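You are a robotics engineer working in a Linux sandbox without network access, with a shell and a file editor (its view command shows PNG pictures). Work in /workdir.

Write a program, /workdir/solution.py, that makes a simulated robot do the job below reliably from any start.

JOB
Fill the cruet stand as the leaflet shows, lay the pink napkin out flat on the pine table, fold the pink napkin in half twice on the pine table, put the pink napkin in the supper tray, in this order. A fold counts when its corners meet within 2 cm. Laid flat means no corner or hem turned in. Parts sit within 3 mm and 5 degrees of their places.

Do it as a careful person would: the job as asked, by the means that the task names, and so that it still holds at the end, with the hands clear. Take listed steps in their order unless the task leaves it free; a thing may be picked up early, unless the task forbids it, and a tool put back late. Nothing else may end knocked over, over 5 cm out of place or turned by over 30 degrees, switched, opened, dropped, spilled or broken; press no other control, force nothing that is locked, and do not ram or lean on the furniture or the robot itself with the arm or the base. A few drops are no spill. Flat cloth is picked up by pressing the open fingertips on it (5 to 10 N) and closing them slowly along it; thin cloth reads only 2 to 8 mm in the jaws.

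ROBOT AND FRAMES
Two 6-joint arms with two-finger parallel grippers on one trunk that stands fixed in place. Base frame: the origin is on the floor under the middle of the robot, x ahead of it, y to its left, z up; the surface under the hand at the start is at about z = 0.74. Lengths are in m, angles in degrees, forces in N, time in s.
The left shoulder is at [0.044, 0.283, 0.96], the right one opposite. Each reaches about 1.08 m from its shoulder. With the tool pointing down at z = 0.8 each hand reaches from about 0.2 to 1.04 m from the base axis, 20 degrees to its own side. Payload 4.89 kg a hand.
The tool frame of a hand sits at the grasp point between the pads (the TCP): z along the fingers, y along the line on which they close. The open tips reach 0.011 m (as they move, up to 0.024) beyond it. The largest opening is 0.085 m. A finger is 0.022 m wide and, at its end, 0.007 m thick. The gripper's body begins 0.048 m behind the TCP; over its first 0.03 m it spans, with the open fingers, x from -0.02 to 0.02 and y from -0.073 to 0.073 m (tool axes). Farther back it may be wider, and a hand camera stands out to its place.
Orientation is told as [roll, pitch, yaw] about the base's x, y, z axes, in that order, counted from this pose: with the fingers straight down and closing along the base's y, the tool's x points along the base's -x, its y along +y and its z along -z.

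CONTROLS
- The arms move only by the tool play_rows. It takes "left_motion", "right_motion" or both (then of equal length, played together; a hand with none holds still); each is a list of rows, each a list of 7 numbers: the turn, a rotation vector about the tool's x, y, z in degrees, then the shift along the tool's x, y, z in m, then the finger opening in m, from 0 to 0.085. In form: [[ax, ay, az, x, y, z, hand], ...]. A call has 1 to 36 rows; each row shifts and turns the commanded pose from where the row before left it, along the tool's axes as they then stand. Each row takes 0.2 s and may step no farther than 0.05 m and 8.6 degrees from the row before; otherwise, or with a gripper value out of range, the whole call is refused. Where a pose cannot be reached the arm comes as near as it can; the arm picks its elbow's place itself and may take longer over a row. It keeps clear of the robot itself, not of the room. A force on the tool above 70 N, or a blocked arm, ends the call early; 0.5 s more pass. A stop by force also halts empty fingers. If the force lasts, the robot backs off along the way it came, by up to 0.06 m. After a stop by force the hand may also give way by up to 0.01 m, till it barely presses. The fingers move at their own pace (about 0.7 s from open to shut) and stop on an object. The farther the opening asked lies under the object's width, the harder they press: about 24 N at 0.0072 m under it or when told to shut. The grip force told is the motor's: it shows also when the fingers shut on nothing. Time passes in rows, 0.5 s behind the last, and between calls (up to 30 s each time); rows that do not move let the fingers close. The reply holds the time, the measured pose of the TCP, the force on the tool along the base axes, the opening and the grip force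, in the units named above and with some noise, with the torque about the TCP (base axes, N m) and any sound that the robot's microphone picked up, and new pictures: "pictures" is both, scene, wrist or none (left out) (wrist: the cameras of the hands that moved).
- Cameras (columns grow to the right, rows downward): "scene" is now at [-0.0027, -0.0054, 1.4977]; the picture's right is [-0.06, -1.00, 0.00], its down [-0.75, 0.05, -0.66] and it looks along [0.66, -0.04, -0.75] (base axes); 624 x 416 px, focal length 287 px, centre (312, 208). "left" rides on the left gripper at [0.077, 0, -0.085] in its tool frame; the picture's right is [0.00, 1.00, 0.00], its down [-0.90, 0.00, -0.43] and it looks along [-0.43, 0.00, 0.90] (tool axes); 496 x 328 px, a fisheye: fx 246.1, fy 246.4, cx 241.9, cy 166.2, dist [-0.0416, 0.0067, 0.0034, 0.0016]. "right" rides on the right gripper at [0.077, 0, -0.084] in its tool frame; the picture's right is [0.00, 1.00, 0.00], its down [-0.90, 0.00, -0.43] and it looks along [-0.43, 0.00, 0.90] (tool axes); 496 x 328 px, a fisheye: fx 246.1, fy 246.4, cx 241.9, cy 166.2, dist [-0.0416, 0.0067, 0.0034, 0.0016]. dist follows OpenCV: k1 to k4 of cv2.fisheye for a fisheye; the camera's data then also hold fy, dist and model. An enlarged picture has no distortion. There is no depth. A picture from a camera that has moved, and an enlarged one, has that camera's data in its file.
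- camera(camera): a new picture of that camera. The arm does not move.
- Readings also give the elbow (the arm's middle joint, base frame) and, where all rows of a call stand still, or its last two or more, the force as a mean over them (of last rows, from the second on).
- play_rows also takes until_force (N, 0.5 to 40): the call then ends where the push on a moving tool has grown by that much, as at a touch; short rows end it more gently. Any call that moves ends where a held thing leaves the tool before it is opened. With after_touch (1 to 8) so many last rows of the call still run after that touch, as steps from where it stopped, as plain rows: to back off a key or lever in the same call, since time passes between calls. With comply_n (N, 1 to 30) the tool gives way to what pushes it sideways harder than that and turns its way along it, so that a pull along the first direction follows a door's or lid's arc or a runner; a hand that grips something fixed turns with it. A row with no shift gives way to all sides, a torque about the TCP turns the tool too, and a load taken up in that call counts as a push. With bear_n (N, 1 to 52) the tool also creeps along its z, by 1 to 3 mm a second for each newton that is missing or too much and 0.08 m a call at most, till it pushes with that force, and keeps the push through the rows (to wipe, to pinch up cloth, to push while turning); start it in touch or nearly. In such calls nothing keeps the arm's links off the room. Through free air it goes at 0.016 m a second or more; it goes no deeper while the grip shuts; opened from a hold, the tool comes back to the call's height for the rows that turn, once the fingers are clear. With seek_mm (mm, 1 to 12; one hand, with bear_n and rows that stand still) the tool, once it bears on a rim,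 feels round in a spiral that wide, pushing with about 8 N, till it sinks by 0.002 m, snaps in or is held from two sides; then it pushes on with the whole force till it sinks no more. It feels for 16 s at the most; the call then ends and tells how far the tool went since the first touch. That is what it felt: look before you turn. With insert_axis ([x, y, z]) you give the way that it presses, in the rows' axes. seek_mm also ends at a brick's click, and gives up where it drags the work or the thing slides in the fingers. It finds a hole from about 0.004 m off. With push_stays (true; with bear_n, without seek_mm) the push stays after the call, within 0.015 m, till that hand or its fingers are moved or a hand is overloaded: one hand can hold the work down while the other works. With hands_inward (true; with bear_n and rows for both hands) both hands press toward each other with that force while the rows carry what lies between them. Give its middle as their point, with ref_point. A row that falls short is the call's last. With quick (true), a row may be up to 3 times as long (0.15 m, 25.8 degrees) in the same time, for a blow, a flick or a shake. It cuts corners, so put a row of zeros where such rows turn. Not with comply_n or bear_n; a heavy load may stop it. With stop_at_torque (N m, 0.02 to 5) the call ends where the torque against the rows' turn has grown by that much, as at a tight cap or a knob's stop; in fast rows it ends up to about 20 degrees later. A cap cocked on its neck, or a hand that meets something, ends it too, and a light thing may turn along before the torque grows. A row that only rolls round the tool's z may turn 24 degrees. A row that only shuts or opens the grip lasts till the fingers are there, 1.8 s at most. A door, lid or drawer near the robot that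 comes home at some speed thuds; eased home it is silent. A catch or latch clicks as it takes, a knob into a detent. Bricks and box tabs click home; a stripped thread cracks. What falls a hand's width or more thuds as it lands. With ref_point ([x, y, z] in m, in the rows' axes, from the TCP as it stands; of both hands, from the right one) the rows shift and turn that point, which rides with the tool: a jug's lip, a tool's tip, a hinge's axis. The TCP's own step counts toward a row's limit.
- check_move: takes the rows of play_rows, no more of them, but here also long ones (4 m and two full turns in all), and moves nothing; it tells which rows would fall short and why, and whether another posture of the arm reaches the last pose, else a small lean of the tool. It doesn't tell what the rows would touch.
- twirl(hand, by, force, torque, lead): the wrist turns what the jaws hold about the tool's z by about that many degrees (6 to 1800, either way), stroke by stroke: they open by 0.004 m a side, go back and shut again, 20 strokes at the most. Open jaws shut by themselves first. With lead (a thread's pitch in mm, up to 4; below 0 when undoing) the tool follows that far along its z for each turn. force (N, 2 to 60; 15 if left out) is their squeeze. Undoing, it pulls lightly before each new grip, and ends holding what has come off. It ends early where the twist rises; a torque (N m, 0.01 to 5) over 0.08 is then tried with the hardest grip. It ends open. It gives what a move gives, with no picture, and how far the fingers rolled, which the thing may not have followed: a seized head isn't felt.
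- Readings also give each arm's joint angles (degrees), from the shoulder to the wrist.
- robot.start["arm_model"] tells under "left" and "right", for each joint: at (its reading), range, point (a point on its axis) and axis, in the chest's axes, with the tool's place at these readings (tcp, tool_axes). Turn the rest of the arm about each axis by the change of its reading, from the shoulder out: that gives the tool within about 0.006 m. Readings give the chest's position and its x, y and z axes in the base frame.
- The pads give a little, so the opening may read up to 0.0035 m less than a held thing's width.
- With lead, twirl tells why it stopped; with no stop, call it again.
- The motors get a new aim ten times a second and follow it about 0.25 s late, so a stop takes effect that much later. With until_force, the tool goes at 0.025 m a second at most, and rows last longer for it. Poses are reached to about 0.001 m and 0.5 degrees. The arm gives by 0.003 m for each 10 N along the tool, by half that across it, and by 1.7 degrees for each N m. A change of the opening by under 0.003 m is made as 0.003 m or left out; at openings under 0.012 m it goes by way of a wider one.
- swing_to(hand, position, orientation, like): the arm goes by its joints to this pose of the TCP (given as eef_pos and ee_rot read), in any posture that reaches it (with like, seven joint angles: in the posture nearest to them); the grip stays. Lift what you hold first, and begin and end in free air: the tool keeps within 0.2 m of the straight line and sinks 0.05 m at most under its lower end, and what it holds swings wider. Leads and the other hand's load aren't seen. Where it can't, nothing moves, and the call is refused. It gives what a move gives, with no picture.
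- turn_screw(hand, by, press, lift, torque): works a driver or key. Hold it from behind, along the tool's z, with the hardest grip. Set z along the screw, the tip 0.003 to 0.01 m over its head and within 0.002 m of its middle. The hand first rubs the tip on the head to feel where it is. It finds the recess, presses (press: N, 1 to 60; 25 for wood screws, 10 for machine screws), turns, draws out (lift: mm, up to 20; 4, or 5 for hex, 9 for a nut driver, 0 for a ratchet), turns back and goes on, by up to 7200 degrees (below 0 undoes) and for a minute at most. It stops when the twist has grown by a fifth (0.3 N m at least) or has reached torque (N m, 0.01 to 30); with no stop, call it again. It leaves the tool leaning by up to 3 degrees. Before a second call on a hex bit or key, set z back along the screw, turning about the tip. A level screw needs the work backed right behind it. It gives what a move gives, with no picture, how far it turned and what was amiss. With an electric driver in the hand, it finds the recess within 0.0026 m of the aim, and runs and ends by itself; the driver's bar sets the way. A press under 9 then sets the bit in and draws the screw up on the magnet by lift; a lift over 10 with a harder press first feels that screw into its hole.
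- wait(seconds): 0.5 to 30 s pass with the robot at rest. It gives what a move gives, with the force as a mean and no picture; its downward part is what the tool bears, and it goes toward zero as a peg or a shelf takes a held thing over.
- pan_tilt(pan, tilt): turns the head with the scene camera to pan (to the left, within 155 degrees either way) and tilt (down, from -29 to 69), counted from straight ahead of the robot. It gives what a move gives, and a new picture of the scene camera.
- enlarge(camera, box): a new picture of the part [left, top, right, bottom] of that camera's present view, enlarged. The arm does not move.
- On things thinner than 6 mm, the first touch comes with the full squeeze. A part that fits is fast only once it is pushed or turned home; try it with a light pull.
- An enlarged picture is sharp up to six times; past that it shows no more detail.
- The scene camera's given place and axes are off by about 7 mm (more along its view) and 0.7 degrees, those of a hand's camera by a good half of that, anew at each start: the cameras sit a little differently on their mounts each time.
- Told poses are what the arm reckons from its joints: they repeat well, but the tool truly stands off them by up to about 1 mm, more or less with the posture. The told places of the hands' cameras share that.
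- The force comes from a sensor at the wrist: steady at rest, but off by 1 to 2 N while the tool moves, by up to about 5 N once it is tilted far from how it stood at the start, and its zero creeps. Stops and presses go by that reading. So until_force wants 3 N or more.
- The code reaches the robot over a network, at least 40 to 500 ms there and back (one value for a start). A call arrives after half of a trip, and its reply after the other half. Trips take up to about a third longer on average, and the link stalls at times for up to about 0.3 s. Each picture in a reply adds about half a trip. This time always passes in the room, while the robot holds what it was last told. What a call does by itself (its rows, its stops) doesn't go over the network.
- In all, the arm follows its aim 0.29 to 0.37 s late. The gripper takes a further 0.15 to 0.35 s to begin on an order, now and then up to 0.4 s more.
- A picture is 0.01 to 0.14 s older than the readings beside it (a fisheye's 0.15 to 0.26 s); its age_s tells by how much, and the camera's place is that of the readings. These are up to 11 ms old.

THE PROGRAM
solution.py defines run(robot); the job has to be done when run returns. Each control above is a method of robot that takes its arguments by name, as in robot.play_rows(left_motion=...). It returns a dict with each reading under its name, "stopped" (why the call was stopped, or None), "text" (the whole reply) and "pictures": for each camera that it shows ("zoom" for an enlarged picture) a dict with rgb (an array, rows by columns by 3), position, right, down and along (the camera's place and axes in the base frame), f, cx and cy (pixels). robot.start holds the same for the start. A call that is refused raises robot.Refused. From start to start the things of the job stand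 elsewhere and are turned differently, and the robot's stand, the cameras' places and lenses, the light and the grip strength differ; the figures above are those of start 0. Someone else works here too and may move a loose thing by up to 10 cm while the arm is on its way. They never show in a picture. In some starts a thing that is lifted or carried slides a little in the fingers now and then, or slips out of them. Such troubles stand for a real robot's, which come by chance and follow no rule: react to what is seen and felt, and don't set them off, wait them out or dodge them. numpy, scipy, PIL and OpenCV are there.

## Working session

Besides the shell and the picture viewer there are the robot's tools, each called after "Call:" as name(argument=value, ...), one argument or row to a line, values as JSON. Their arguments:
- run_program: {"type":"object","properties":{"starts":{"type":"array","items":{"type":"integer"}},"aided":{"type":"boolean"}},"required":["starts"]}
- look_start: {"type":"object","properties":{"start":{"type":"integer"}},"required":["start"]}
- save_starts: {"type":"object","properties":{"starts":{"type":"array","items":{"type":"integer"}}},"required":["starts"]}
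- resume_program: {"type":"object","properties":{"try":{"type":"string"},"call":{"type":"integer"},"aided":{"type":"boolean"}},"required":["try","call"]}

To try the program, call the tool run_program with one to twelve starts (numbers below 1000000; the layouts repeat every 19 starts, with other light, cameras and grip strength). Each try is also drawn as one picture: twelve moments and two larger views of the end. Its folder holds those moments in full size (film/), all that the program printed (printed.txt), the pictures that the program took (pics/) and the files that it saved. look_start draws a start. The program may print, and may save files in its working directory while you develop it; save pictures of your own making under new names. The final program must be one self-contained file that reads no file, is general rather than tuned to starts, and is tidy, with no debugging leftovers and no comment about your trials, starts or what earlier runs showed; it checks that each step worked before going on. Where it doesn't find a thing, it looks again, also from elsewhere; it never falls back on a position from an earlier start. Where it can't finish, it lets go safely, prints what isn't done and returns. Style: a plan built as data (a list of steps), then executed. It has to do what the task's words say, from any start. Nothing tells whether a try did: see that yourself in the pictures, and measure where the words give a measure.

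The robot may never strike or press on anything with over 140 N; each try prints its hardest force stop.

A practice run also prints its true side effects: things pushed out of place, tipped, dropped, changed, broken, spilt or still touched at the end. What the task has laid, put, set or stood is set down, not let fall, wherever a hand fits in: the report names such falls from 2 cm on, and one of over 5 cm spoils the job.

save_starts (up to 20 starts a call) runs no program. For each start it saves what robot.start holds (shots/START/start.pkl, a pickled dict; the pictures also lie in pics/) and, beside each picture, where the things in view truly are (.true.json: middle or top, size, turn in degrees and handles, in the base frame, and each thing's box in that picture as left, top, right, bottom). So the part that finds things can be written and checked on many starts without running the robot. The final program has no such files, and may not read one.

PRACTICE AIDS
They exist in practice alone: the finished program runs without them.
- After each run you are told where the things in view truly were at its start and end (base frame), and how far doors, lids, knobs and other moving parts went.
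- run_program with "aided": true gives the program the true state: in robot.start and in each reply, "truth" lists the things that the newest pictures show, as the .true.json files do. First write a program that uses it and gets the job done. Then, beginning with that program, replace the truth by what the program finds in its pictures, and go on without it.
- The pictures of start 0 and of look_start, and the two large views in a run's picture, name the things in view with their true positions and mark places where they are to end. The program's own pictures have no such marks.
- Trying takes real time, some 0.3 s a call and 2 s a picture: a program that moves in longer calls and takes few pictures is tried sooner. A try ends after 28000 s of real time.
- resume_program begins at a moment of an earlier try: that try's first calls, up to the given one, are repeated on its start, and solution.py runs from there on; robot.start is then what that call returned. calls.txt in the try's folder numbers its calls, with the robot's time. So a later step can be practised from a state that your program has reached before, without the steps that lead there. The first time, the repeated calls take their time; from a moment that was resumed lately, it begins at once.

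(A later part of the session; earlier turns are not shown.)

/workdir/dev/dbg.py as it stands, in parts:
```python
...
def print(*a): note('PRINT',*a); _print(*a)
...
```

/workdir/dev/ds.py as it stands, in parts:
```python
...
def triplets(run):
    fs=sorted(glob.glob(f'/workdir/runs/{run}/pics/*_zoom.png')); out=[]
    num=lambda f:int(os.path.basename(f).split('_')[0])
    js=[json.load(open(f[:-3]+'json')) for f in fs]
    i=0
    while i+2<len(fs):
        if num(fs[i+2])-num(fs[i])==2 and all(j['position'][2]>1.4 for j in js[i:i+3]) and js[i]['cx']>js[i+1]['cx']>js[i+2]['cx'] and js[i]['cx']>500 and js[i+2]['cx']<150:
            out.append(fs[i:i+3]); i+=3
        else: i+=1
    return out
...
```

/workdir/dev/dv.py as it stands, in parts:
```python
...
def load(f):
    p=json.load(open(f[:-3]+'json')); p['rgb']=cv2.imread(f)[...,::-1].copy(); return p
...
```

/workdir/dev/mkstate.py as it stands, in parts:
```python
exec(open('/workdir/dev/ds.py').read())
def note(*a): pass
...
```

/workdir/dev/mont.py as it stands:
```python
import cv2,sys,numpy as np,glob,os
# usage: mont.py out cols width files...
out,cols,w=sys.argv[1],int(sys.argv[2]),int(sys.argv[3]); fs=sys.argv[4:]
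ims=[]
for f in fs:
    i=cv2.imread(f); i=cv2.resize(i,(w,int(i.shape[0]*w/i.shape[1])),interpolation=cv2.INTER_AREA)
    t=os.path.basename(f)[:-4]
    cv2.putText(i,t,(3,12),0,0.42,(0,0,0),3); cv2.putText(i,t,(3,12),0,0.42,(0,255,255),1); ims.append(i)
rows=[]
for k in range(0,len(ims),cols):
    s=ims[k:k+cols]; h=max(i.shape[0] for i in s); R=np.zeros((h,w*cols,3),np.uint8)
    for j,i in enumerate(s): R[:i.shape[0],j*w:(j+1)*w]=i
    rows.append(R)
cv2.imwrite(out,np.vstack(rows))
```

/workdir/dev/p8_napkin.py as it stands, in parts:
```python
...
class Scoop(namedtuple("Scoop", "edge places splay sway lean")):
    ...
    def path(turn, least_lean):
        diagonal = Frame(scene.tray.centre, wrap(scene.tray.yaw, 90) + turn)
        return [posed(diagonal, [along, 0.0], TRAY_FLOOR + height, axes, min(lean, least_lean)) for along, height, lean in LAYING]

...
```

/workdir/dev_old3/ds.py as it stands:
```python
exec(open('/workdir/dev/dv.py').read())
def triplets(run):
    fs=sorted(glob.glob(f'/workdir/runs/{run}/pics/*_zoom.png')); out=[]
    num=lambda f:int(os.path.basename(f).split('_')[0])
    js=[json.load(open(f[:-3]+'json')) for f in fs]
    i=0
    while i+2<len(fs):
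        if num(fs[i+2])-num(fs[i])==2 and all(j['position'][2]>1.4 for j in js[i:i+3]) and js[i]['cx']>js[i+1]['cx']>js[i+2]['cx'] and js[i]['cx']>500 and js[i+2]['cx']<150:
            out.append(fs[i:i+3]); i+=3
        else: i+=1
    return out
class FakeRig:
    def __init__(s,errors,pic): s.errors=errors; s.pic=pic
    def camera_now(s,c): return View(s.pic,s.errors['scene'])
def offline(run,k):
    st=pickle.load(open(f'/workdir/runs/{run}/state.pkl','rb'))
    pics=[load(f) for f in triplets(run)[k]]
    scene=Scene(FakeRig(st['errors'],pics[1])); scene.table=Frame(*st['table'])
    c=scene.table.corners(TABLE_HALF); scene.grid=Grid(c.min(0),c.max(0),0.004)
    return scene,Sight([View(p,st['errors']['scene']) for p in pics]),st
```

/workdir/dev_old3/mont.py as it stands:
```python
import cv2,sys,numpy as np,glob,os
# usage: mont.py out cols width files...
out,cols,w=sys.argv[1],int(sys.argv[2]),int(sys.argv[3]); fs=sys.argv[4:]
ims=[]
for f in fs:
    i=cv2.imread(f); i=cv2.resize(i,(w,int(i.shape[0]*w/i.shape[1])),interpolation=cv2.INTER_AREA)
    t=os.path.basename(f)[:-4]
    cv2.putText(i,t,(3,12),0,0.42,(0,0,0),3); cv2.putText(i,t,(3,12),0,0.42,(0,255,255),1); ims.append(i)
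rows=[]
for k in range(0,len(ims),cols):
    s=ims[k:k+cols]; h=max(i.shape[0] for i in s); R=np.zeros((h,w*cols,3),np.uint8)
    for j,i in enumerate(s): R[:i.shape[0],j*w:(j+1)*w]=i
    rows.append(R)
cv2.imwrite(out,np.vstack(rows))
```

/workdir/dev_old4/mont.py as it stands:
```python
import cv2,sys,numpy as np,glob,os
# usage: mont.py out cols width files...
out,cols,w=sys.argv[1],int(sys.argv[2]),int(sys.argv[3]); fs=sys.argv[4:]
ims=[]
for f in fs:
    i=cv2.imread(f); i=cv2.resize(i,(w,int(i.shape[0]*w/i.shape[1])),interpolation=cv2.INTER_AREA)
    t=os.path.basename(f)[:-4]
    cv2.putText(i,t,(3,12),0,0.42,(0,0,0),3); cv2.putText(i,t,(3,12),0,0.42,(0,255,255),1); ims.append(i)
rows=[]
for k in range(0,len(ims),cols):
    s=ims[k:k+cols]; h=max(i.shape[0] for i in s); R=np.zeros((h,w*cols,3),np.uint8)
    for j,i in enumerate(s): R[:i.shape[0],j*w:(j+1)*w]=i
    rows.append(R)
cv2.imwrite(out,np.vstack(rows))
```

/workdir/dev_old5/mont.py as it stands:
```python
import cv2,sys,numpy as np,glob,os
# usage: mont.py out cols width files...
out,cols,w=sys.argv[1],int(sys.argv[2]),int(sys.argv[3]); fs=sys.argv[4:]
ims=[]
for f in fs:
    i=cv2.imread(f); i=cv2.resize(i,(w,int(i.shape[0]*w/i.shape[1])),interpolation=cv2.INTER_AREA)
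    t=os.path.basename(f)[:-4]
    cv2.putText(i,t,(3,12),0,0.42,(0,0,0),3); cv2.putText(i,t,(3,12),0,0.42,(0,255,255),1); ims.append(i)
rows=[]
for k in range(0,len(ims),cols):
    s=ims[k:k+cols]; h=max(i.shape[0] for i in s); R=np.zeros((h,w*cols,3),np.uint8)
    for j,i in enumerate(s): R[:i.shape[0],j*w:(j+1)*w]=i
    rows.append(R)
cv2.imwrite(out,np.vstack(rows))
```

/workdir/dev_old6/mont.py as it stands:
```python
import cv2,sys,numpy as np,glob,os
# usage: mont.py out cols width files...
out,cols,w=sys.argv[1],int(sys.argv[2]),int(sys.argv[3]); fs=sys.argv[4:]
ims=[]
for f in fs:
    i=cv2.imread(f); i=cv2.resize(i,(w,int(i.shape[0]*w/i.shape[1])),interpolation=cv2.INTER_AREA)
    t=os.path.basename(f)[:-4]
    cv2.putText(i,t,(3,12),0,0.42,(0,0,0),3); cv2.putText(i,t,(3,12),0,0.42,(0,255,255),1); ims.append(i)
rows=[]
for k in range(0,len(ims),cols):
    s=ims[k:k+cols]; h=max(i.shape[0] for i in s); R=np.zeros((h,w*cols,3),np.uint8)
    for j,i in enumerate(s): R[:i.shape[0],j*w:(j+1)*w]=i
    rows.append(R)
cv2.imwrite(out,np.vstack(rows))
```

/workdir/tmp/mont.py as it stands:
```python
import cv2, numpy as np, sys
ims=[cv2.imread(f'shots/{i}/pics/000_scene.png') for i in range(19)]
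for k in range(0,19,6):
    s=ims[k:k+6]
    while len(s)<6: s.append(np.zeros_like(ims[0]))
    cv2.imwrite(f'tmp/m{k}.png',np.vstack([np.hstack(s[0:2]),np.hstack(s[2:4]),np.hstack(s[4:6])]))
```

View /workdir/tmp/m.png

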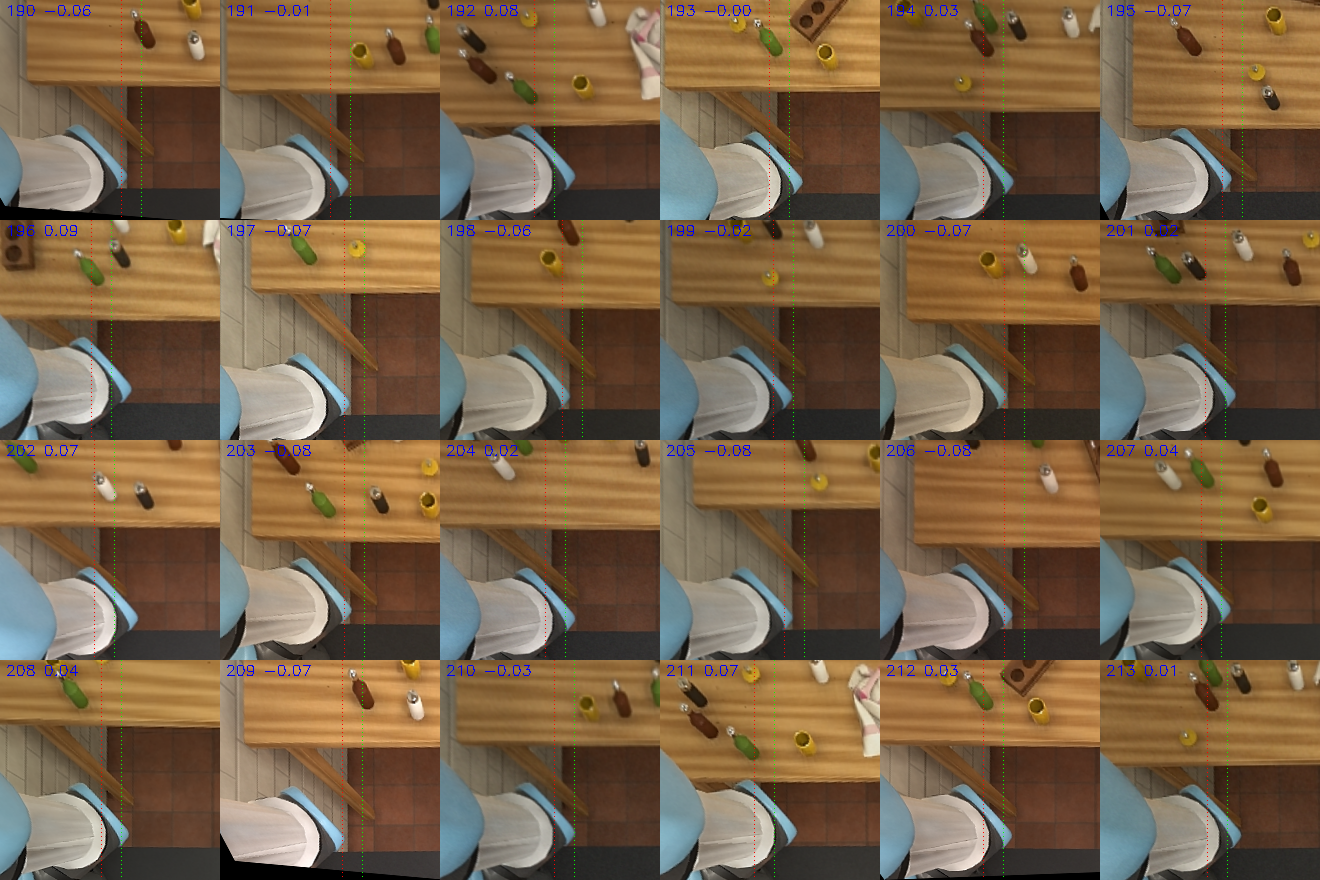

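```bash
cd /workdir && cat dev/p7*.py
```

```text
# ---------------------------------------------------------------- seeing the napkin

NAPKIN, STRIPE_WIDTH = 0.312, 0.018
CLOTH_CELL = 0.001

# inward: the unit vector that halves the corner; merit: over OPEN_CORNER for a true corner that lies open.
Corner = namedtuple("Corner", "tip inward merit")
OPEN_CORNER = 0.45


def meeting_point(first, second):
    """Where the straight lines through two sets of points cross."""
    normals = [np.linalg.svd(points - points.mean(0))[2][1] for points in (first, second)]
    if abs(np.linalg.det(normals)) < 0.3:
        return (first[0] + second[0]) / 2
    return np.linalg.solve(normals, [normal @ points.mean(0) for normal, points in zip(normals, (first, second))])


class Cloth:
    """The napkin from above: its patch on a fine map, its outline in steps of 1 mm, and its corners."""

    def __init__(self, view, grid, mask, pink):
        self.view, self.grid, self.mask, self.pink = view, grid, mask, pink
        self.area = float(mask.sum()) * grid.cell ** 2
        self.centre = grid.xy[mask].mean(0)
        contour = max(cv2.findContours(mask.astype(np.uint8), cv2.RETR_EXTERNAL, cv2.CHAIN_APPROX_NONE)[0], key=len)
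        points = ndimage.gaussian_filter1d(grid.places(contour[:, 0]), 1.5, axis=0, mode="wrap")
        if cv2.contourArea(points.astype(np.float32), oriented=True) < 0:
            points = points[::-1]
        points = np.vstack([points, points[:1]])
        length = np.append(0, np.cumsum(np.linalg.norm(np.diff(points, axis=0), axis=1)))
        self.outline = np.column_stack([np.interp(np.arange(0, length[-1], 0.001), length, column) for column in points.T])
        self.corners = self._find_corners()

    def _stretch(self, start, first, last):
        """The outline from so many to so many mm beyond a point of it; counter-clockwise if they are positive."""
        return self.outline[(start + np.arange(first, last, np.sign(last - first))) % len(self.outline)]

    def _angles(self, span):
        ahead, behind = (np.roll(self.outline, shift, 0) - self.outline for shift in (-span, span))
        return np.degrees(np.arctan2(behind[:, 1], behind[:, 0]) - np.arctan2(ahead[:, 1], ahead[:, 0])) % 360

    def _stripe_match(self, index, way):
        """How well the outline on one side of a point shows a hem's first stripe."""
        hem = self._stretch(index, 0, 110 * way)
        along = way * (self._stretch(index, 3 * way, 113 * way) - self._stretch(index, -3 * way, 107 * way))
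        inside = hem + 0.005 * along[:, ::-1] * [-1, 1] / np.linalg.norm(along, axis=1, keepdims=True)
        pink = sample(self.pink, self.grid.pixels(inside))
        return float(max(pink[start:start + 12].mean() for start in range(46, 68)) - 2 * pink[6:40].mean() - 0.5 * pink[90:].mean())

    def _find_corners(self):
        near, far = self._angles(12), self._angles(40)
        blunt = (2 * near + far) / 3
        corners = []
        for index in np.flatnonzero((blunt == ndimage.minimum_filter1d(blunt, 41, mode="wrap")) & (blunt < 135)):
            sides = [self._stretch(index, 4 * way, 22 * way) for way in (1, -1)]
            tip = meeting_point(*sides)
            tip = tip if distance(tip, self.outline[index]) < 0.004 else self.outline[index]
            inward = unit(sum(unit(side[-1] - tip) for side in sides))
            square = np.exp(-((near[index] - 93) / 35) ** 2 - ((far[index] - 86) / 35) ** 2)
            stripes = np.mean([max(self._stripe_match(index, way), 0.0) for way in (1, -1)])
            corners.append(Corner(tip, inward, float(0.4 * square + 0.3 * stripes + 0.3 * square * stripes)))
        return sorted(corners, key=lambda corner: -corner.merit)

    def quad(self):
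        """The corners of the four straight lines that fit the outline: near left, near right, far right, far left."""
        centre, size, angle = cv2.minAreaRect(self.outline.astype(np.float32))
        turns = round(angle / 90)
        box, half = Frame(np.array(centre), angle - 90 * turns), np.array(size[::-1] if turns % 2 else size) / 2
        x, y = (box.to_local(self.outline) / half).T
        sides = [self.outline[(outward > 0) & (np.abs(along) < 0.7)] for outward, along in ((y, x), (-x, y), (-y, x), (x, y))]
        if min(map(len, sides)) < 5:
            return np.roll(box.corners(half), -1, 0)
        return np.array([meeting_point(*pair) for pair in zip(sides, sides[1:] + sides[:1])])

    def sides(self):
        """The lengths of the quad's near, right, far and left side."""
        quad = self.quad()
        return np.linalg.norm(np.roll(quad, -1, 0) - quad, axis=1)

    def quad_corners(self):
        return [Corner(tip, unit(unit(after - tip) + unit(before - tip)), 1.0)
                for before, tip, after in zip(*(np.roll(self.quad(), shift, 0) for shift in (1, 0, -1)))]

    def first_stripe(self, side):
        """How far in from this side of the quad (0 is the near one, 1 the right) the first stripe runs along it."""
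        start, end, after, before = np.roll(self.quad(), -side, 0)
        depths = np.arange(0.035, 0.105, 0.001)
        points = np.linspace(start, end, 40)[:, None] + depths[:, None] * unit(after + before - start - end)
        return float(depths[ndimage.gaussian_filter1d(sample(self.pink, self.grid.pixels(points)).mean(0), 5).argmax()])

    def is_creased_near(self, tip):
        """Whether a dark line runs across this corner, as where the top layer's corner is turned in. The stripes do not count."""
        logs, _ = self.view.from_above(self.grid, 0.002, np.log(self.view.rgb + 8))
        shade = cv2.GaussianBlur(logs[..., 0] + (logs[..., 0] - logs[..., 1]) / 3, (0, 0), 1.0)
        near = morph(self.mask, cv2.MORPH_ERODE, 5) & (np.linalg.norm(self.grid.xy - tip, axis=-1) < 0.06)
        note("  crease", float(np.percentile(cv2.morphologyEx(shade, cv2.MORPH_BLACKHAT, disc(6))[near], 99)))
        return np.percentile(cv2.morphologyEx(shade, cv2.MORPH_BLACKHAT, disc(6))[near], 99) > 0.14

    def stray(self):
        """How far each point of the outline lies from the quad."""
        polygon = self.quad().astype(np.float32)
        return np.abs([cv2.pointPolygonTest(polygon, tuple(point), True) for point in self.outline])

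    def front(self, yaw):
        """The two points, left and right, that lie farthest apart with room for a finger on the side that looks against this yaw."""
        frame, lanes = Frame(self.centre, yaw), np.arange(-0.22, 0.22, 0.002)
        depth, across = frame.to_local(self.outline).T
        within = np.abs(across - lanes[:, None]) < 0.002
        near, far = np.where(within, depth, 1.0).min(1), np.where(within, depth, -1.0).max(1)
        leading = np.flatnonzero((ndimage.maximum_filter1d(near, 29) < depth.min() + 0.025) & (far - near > 0.065))
        return frame.to_base(np.column_stack([near, lanes])[leading[[-1, 0]]] if len(leading) else np.zeros((2, 2)))

    def area_beside(self, other):
        """How much of this patch lies well outside another."""
        covered = sample(morph(other.mask, cv2.MORPH_DILATE, 10).astype(np.float32), other.grid.pixels(self.grid.xy[self.mask]))
        return float(np.sum(covered < 0.5)) * self.grid.cell ** 2

    def is_folded(self, times, play):
        """Whether the outline is that of the napkin laid flat and then folded in half so many times."""
        wanted = NAPKIN / np.array([(1, 1), (1, 2), (2, 2)][times] * 2)
        misfit = min(np.abs(np.roll(self.sides(), turn) - wanted - 0.002).max() for turn in (0, 1))
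        turned_in = max(np.linalg.norm(self.outline - tip, axis=1).min() for tip in self.quad())
        note("  shape?", times, mm(self.sides()), mm(np.percentile(self.stray(), [88, 100])), mm(turned_in))
        if times:
            return misfit < play and np.percentile(self.stray(), 88) < 0.7 * play
        return misfit < play and self.stray().max() < play and turned_in < play


def look_at_napkin(scene, around, reach=0.24):
    """The napkin as the scene camera sees it past the arms, or None."""
    rig = scene.rig
    view = rig.close_up("scene", box_around(around, reach))
    sight = Sight([view])
    grid = Grid.around(around, reach + 0.04, CLOTH_CELL)
    solids = [solid for hand in HANDS for solid in rig.arm_solids(hand) + hand_solids(rig.pose(hand), 0.004)]
    solids += stand_contents(scene.stand, scene.seated) if scene.stand else []
    hidden, _ = view.from_above(grid, 0.002, covered_by(view, solids))
    allowed = scene.is_open_table(grid.xy) | scene.is_open_table(grid.xy + [0.02, 0.0])
    mask = cloth_mask(sight, grid, 0.002, allowed & (hidden < 0.5))
    cloth = None if mask is None else Cloth(view, grid, mask, sight.map(grid, ["pink"], 0.002))
    show_cloth(view, cloth)
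    return cloth


def cloth_in_close_view(view, wood, grid):
    """The cells that are bluer than the wood round them, which glare makes paler in places."""
    tint, seen = view.from_above(grid, 0.002, log_colours(cv2.GaussianBlur(view.rgb, (0, 0), 0.6)) - wood)
    blue = cv2.GaussianBlur(tint[..., 2], (0, 0), 1.5)
    low = np.clip(cv2.erode(blue, disc(9)), 0.0, 0.2)
    high = np.clip(cv2.dilate(blue, disc(9)), low + 0.18, 0.45)
    return seen & (tint[..., 2] > np.maximum((low + high) / 2, 0.17)) & (tint[..., 1] > -0.36)


def sight_corner(scene, hand, corner, reach):
    """The napkin's corner within reach of this one, as the hand's camera sees it now; or None."""
    view, grid = scene.rig.picture(hand), Grid.around(corner.tip, reach + 0.05, CLOTH_CELL)
    hidden, _ = view.from_above(grid, 0.002, covered_by(view, finger_solids(scene.rig.pose(hand))))
    pale = cloth_in_close_view(view, scene.wood[hand], grid) & (hidden < 0.5) & scene.is_open_table(grid.xy)
    labels, count = ndimage.label(morph(pale, cv2.MORPH_OPEN, 1))
    inside = np.linalg.norm(grid.xy - corner.tip - 0.03 * corner.inward, axis=-1) < 0.03
    amounts = ndimage.sum(inside, labels, np.arange(1, count + 1)) * grid.cell ** 2
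    if not count or amounts.max() < 0.0002:
        show_corner(view, grid, None, corner, None)
        return None
    patch = Cloth(view, grid, ndimage.binary_fill_holes(labels == 1 + amounts.argmax()), np.zeros(grid.shape, np.float32))
    fitting = [found for found in patch.corners if distance(found.tip, corner.tip) < reach and found.inward @ corner.inward > 0.7]
    found = min(fitting, key=lambda found: found.tip @ corner.inward + 0.3 * distance(found.tip, corner.tip), default=None)
    show_corner(view, grid, patch, corner, found)
    return found


def colours_along(view, frame, first, last, height):
    """The depths from first to last along the frame's first axis, in steps of half a mm, and the colours there."""
    lane = Grid((first, -0.01), (last, 0.01), 0.0005)
    return lane.xy[:, 0, 0], log_colours(sample(view.rgb, view.project(at_height(frame.to_base(lane.xy), height)))).mean(1)


def stripe_ahead(view, frame, height):
    """How far ahead of the frame's middle, along its first axis, the view shows a stripe run across."""
    depths, colours = colours_along(view, frame, 0.005, 0.085, height)
    width = int(STRIPE_WIDTH / 0.0005)
    pattern = np.concatenate([-np.ones(width // 3), np.full(width, 2 / 3), -np.ones(width // 3)])
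    return depths[np.correlate(colours[:, 1], pattern).argmax() + len(pattern) // 2]


def overhang_at(view, edge):
    """How far out from this frame on the table's edge the view shows the napkin end."""
    depths, colours = colours_along(view, edge, -0.035, -0.002, 0.0)
    return -depths[np.linalg.norm(ndimage.gaussian_filter1d(colours, 2, axis=0, order=1), axis=1).argmax()]
```

```bash
cd /workdir && cat > /tmp/z.py <<'E'
exec(open('/workdir/dev/ds.py').read())
run=sys.argv[1]
fs=sorted(glob.glob(f'runs/{run}/pics/*_zoom.png'))
tr={f for t in triplets(run) for f in t}
calls=[l.split() for l in open(f'runs/{run}/calls.txt')]
enl=[c for c in calls if c[-1]=='enlarge']
print(len(fs),len(enl))
out=[]
for f,c in zip(fs,enl):
    j=json.load(open(f[:-3]+'json'))
    if j['position'][2]>1.4 and f not in tr: out.append((f,c))
ims=[]
for f,c in out:
    im=cv2.imread(f); im=cv2.resize(im,(260,200),interpolation=cv2.INTER_AREA)
    cv2.putText(im,f'{os.path.basename(f)[:3]} c{c[0]} {c[1]}',(4,14),0,0.45,(255,0,0),1,cv2.LINE_AA); ims.append(im)
while len(ims)%7: ims.append(np.zeros_like(ims[0]))
cv2.imwrite('tmp/m.png',np.vstack([np.hstack(ims[i:i+7]) for i in range(0,len(ims),7)]))
E
python3 /tmp/z.py 065_start202
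```

```text
116 116
```

View /workdir/tmp/m.png

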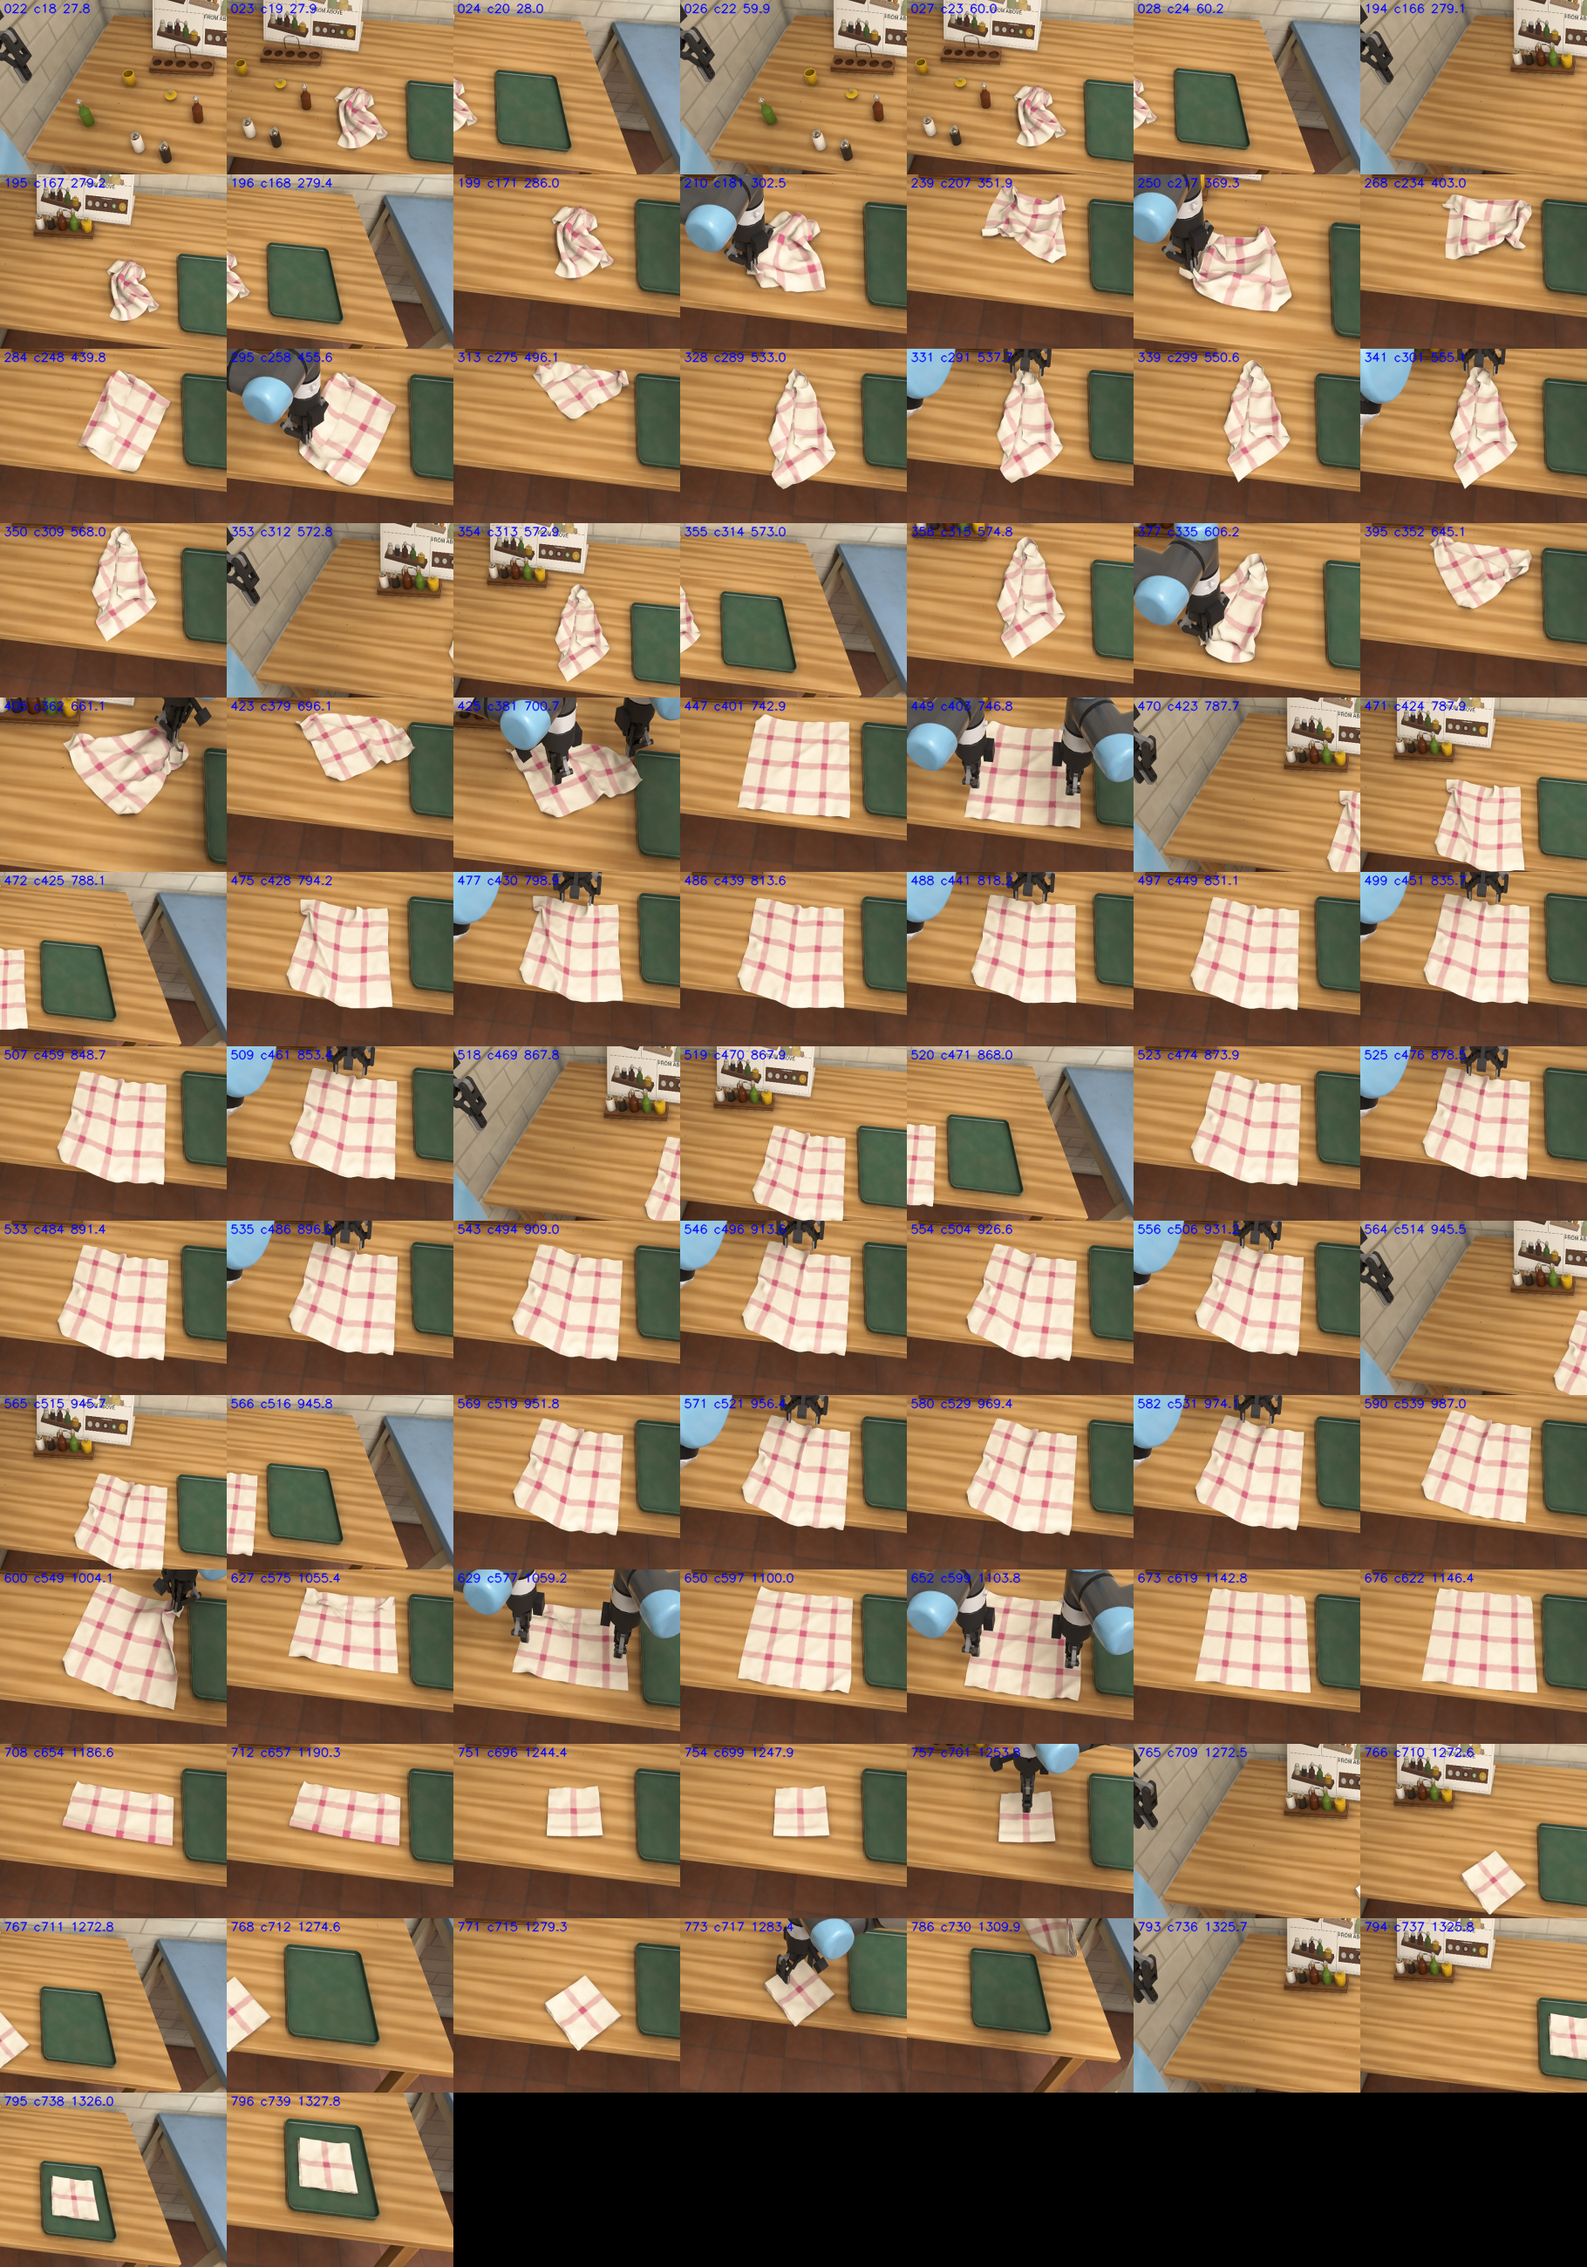

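```bash
cd /workdir && ls runs/065_start202/pics/*.png | awk -F/ '{print $NF}' | awk -F_ '$1>=670' | tr '\n' ' '; P=runs/065_start202/pics; python3 dev/mont.py tmp/m.png 3 620 $P/676_zoom.png $P/708_zoom.png $P/712_zoom.png $P/751_zoom.png $P/773_zoom.png $P/796_zoom.png
```

```text
673_zoom.png 676_zoom.png 678_left.png 679_right.png 687_left.png 688_left.png 689_right.png 690_right.png 694_left.png 695_right.png 699_left.png 700_right.png 702_left.png 703_right.png 708_zoom.png 712_zoom.png 714_left.png 715_right.png 723_left.png 724_left.png 725_right.png 726_right.png 730_left.png 731_right.png 735_left.png 736_right.png 738_left.png 739_right.png 742_left.png 743_right.png 745_left.png 746_right.png 751_zoom.png 754_zoom.png 757_zoom.png 765_zoom.png 766_zoom.png 767_zoom.png 768_zoom.png 771_zoom.png 773_zoom.png 786_zoom.png 793_zoom.png 794_zoom.png 795_zoom.png 796_zoom.png 
```

View /workdir/tmp/m.png

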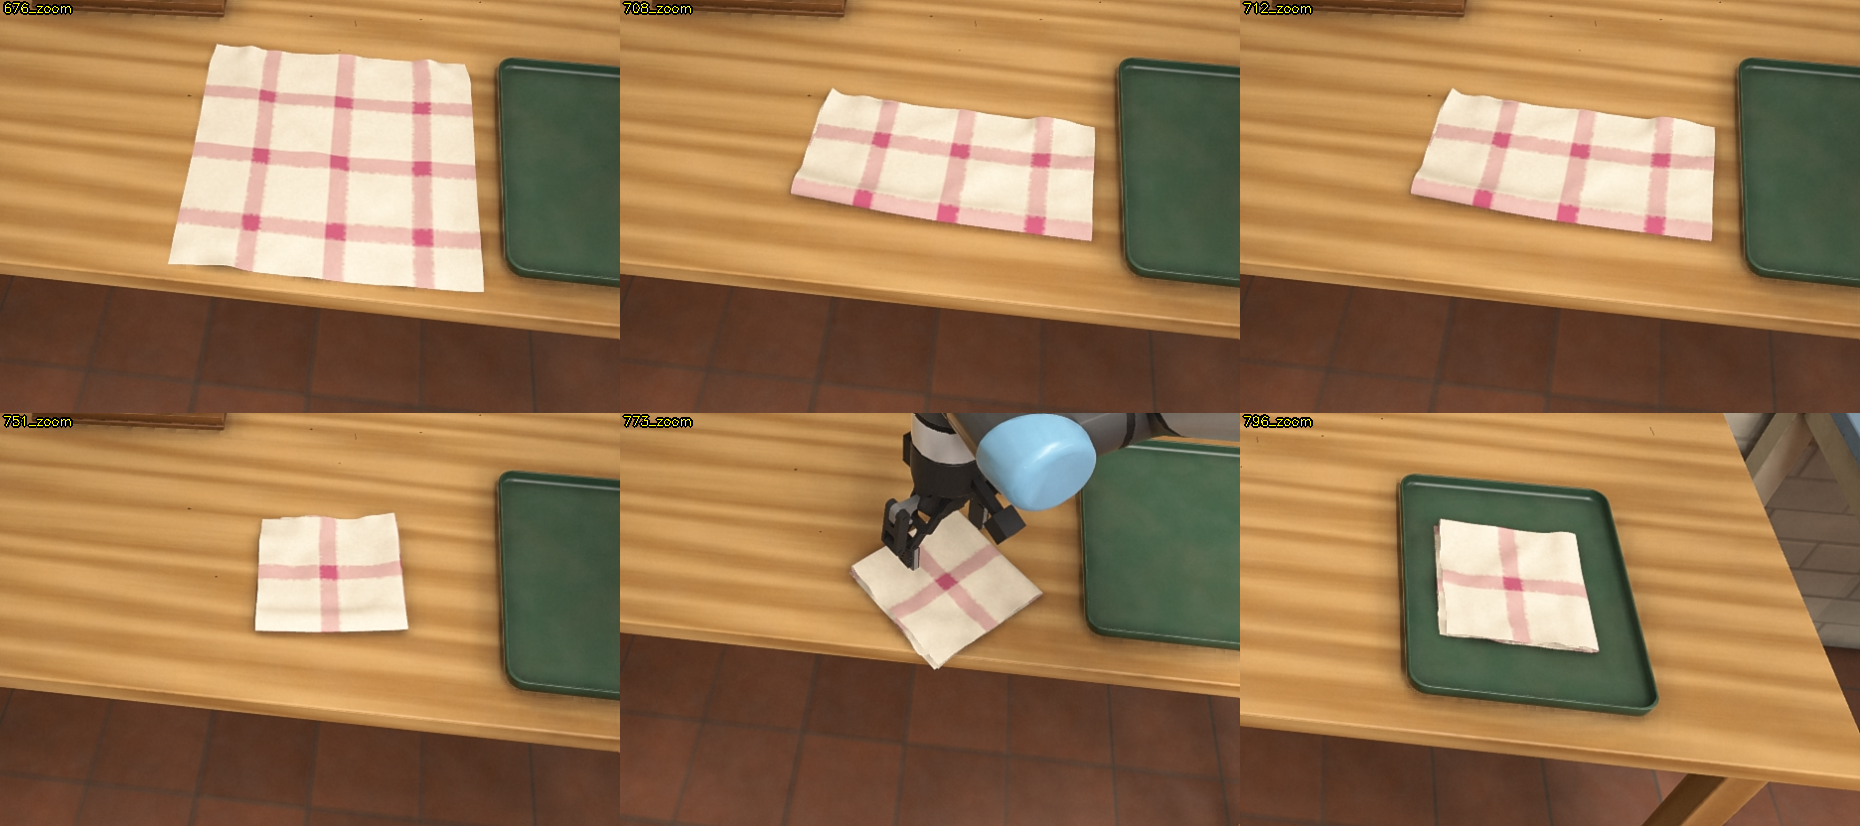

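```bash
cd /workdir && P=runs/065_start202/pics; python3 dev/mont.py tmp/m.png 4 496 $P/714_left.png $P/715_right.png $P/723_left.png $P/725_right.png $P/730_left.png $P/731_right.png $P/735_left.png $P/736_right.png $P/738_left.png $P/739_right.png $P/742_left.png $P/743_right.png $P/745_left.png $P/746_right.png $P/702_left.png $P/703_right.png
```

```text
(no output)
```

View /workdir/tmp/m.png

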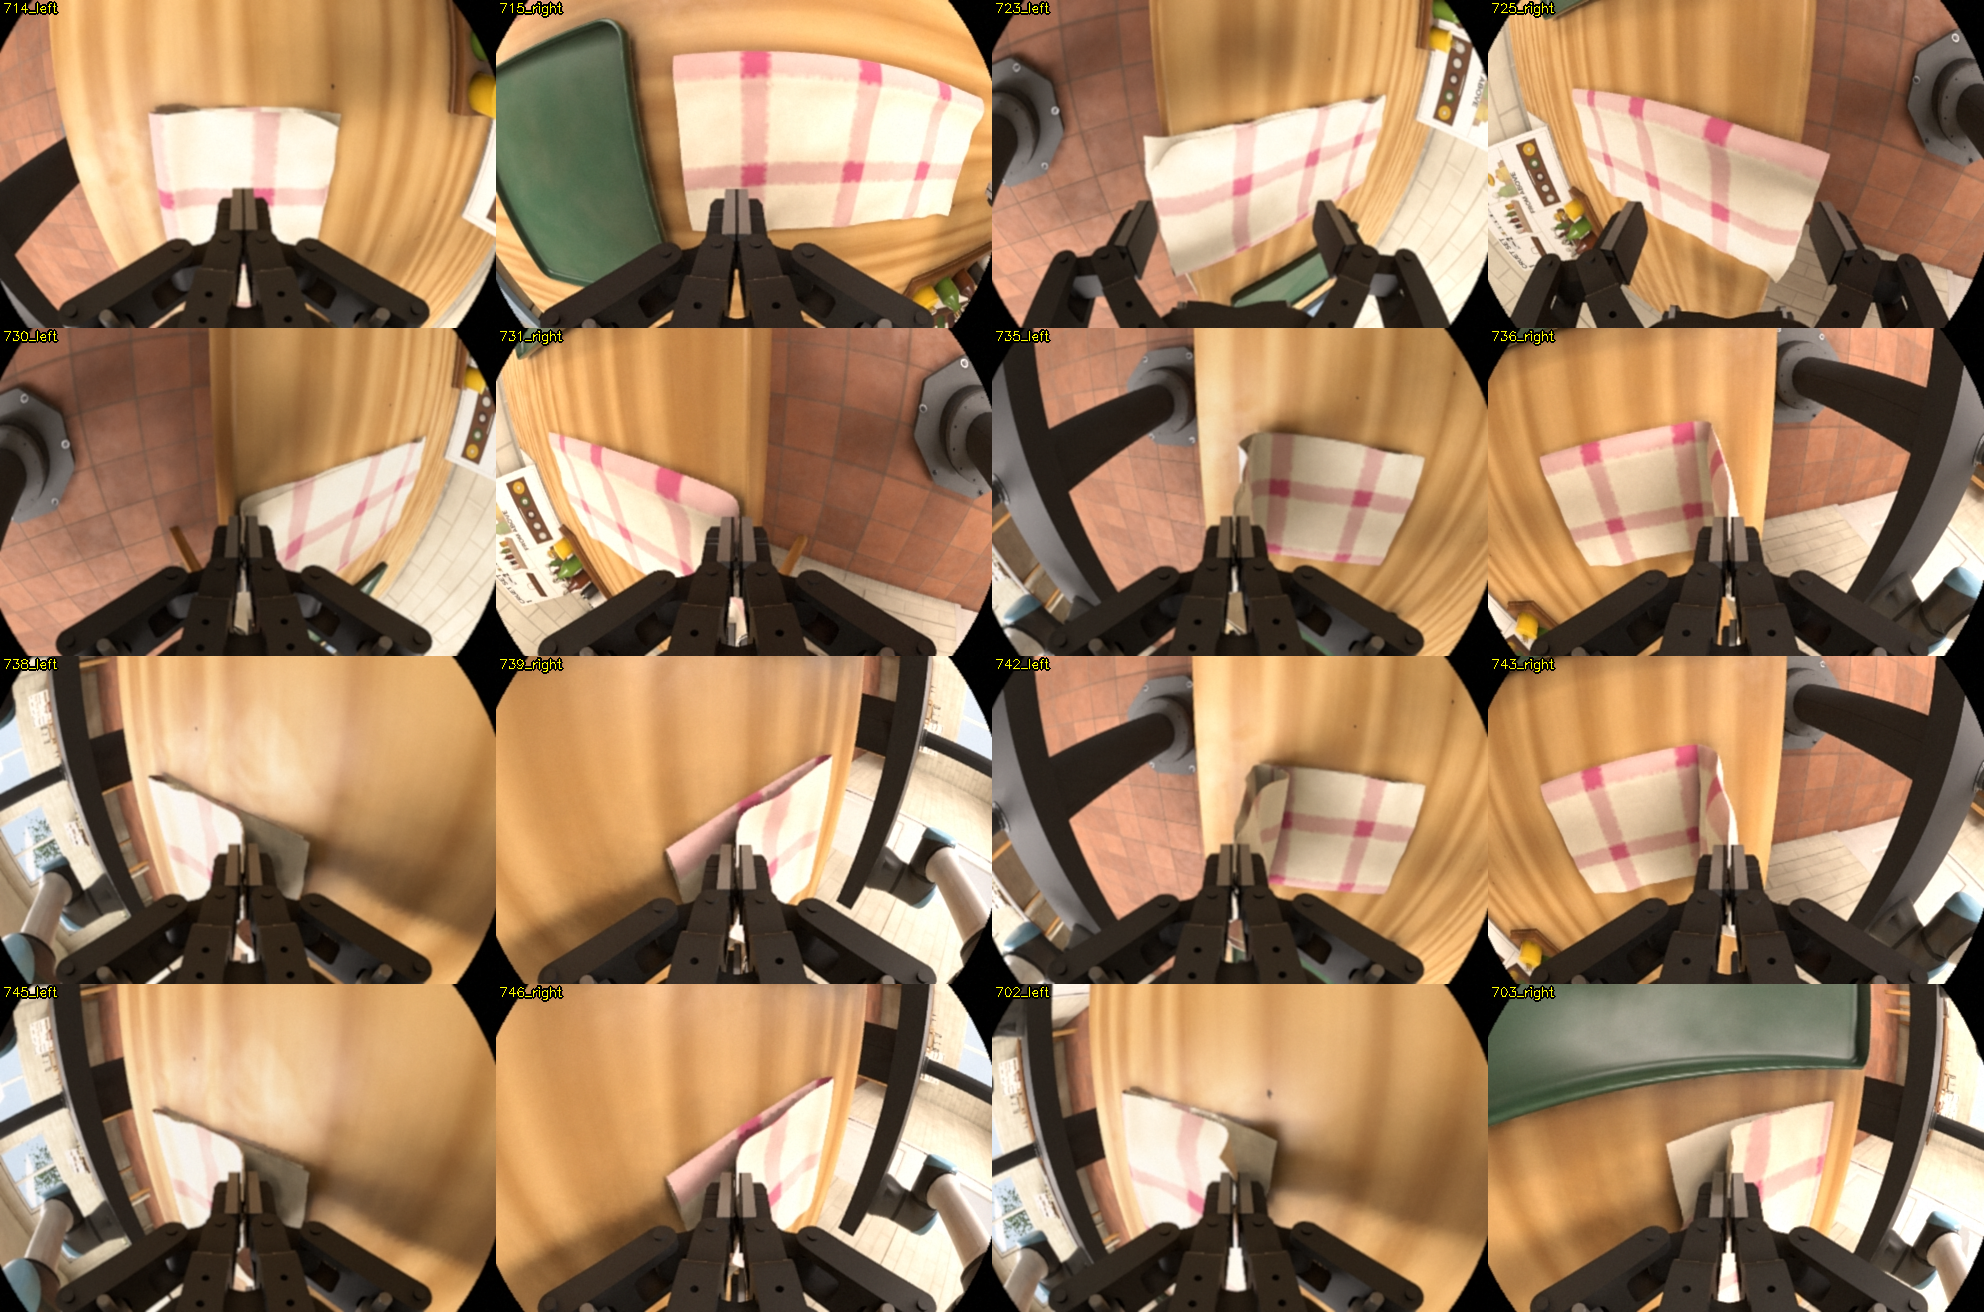

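```bash
cd /workdir && ls runs | sed 's/_start.*//' | sort | uniq -c | awk '{printf "%s:%s ",$2,$1}'; echo; grep -h "crease" runs/*/printed.txt | awk '{print $NF}' | sort -n | awk '{printf "%.3f ",$1}'; echo; ls runs/057* | head -20; grep -l "turned in" runs/*/printed.txt
```

```text
002:1 003:1 004:12 005:6 006:6 007:3 008:6 009:6 010:1 011:1 012:1 013:1 014:1 015:6 016:6 017:1 018:1 019:1 020:1 021:1 022:1 023:1 024:1 025:1 026:1 027:1 028:1 029:1 030:1 031:1 032:1 033:1 034:1 035:1 036:1 037:1 038:1 039:6 040:6 041:1 042:6 043:1 044:1 045:1 046:6 047:6 048:6 049:6 050:6 051:6 052:1 053:1 054:1 055:1 056:1 057:1 058:6 059:1 060:1 061:1 062:12 063:1 064:1 065:12 

calls.txt
film
film.png
k007_corner.jpg
k009_corner.jpg
k021_cloth.jpg
k023_cloth.jpg
k031_cloth.jpg
k033_cloth.jpg
k054_cloth.jpg
k057_cloth.jpg
k059_corner.jpg
k060_corner.jpg
k068_corner.jpg
k070_corner.jpg
k081_corner.jpg
k082_corner.jpg
k084_corner.jpg
k085_corner.jpg
k091_cloth.jpg
runs/056_start4/printed.txt
```

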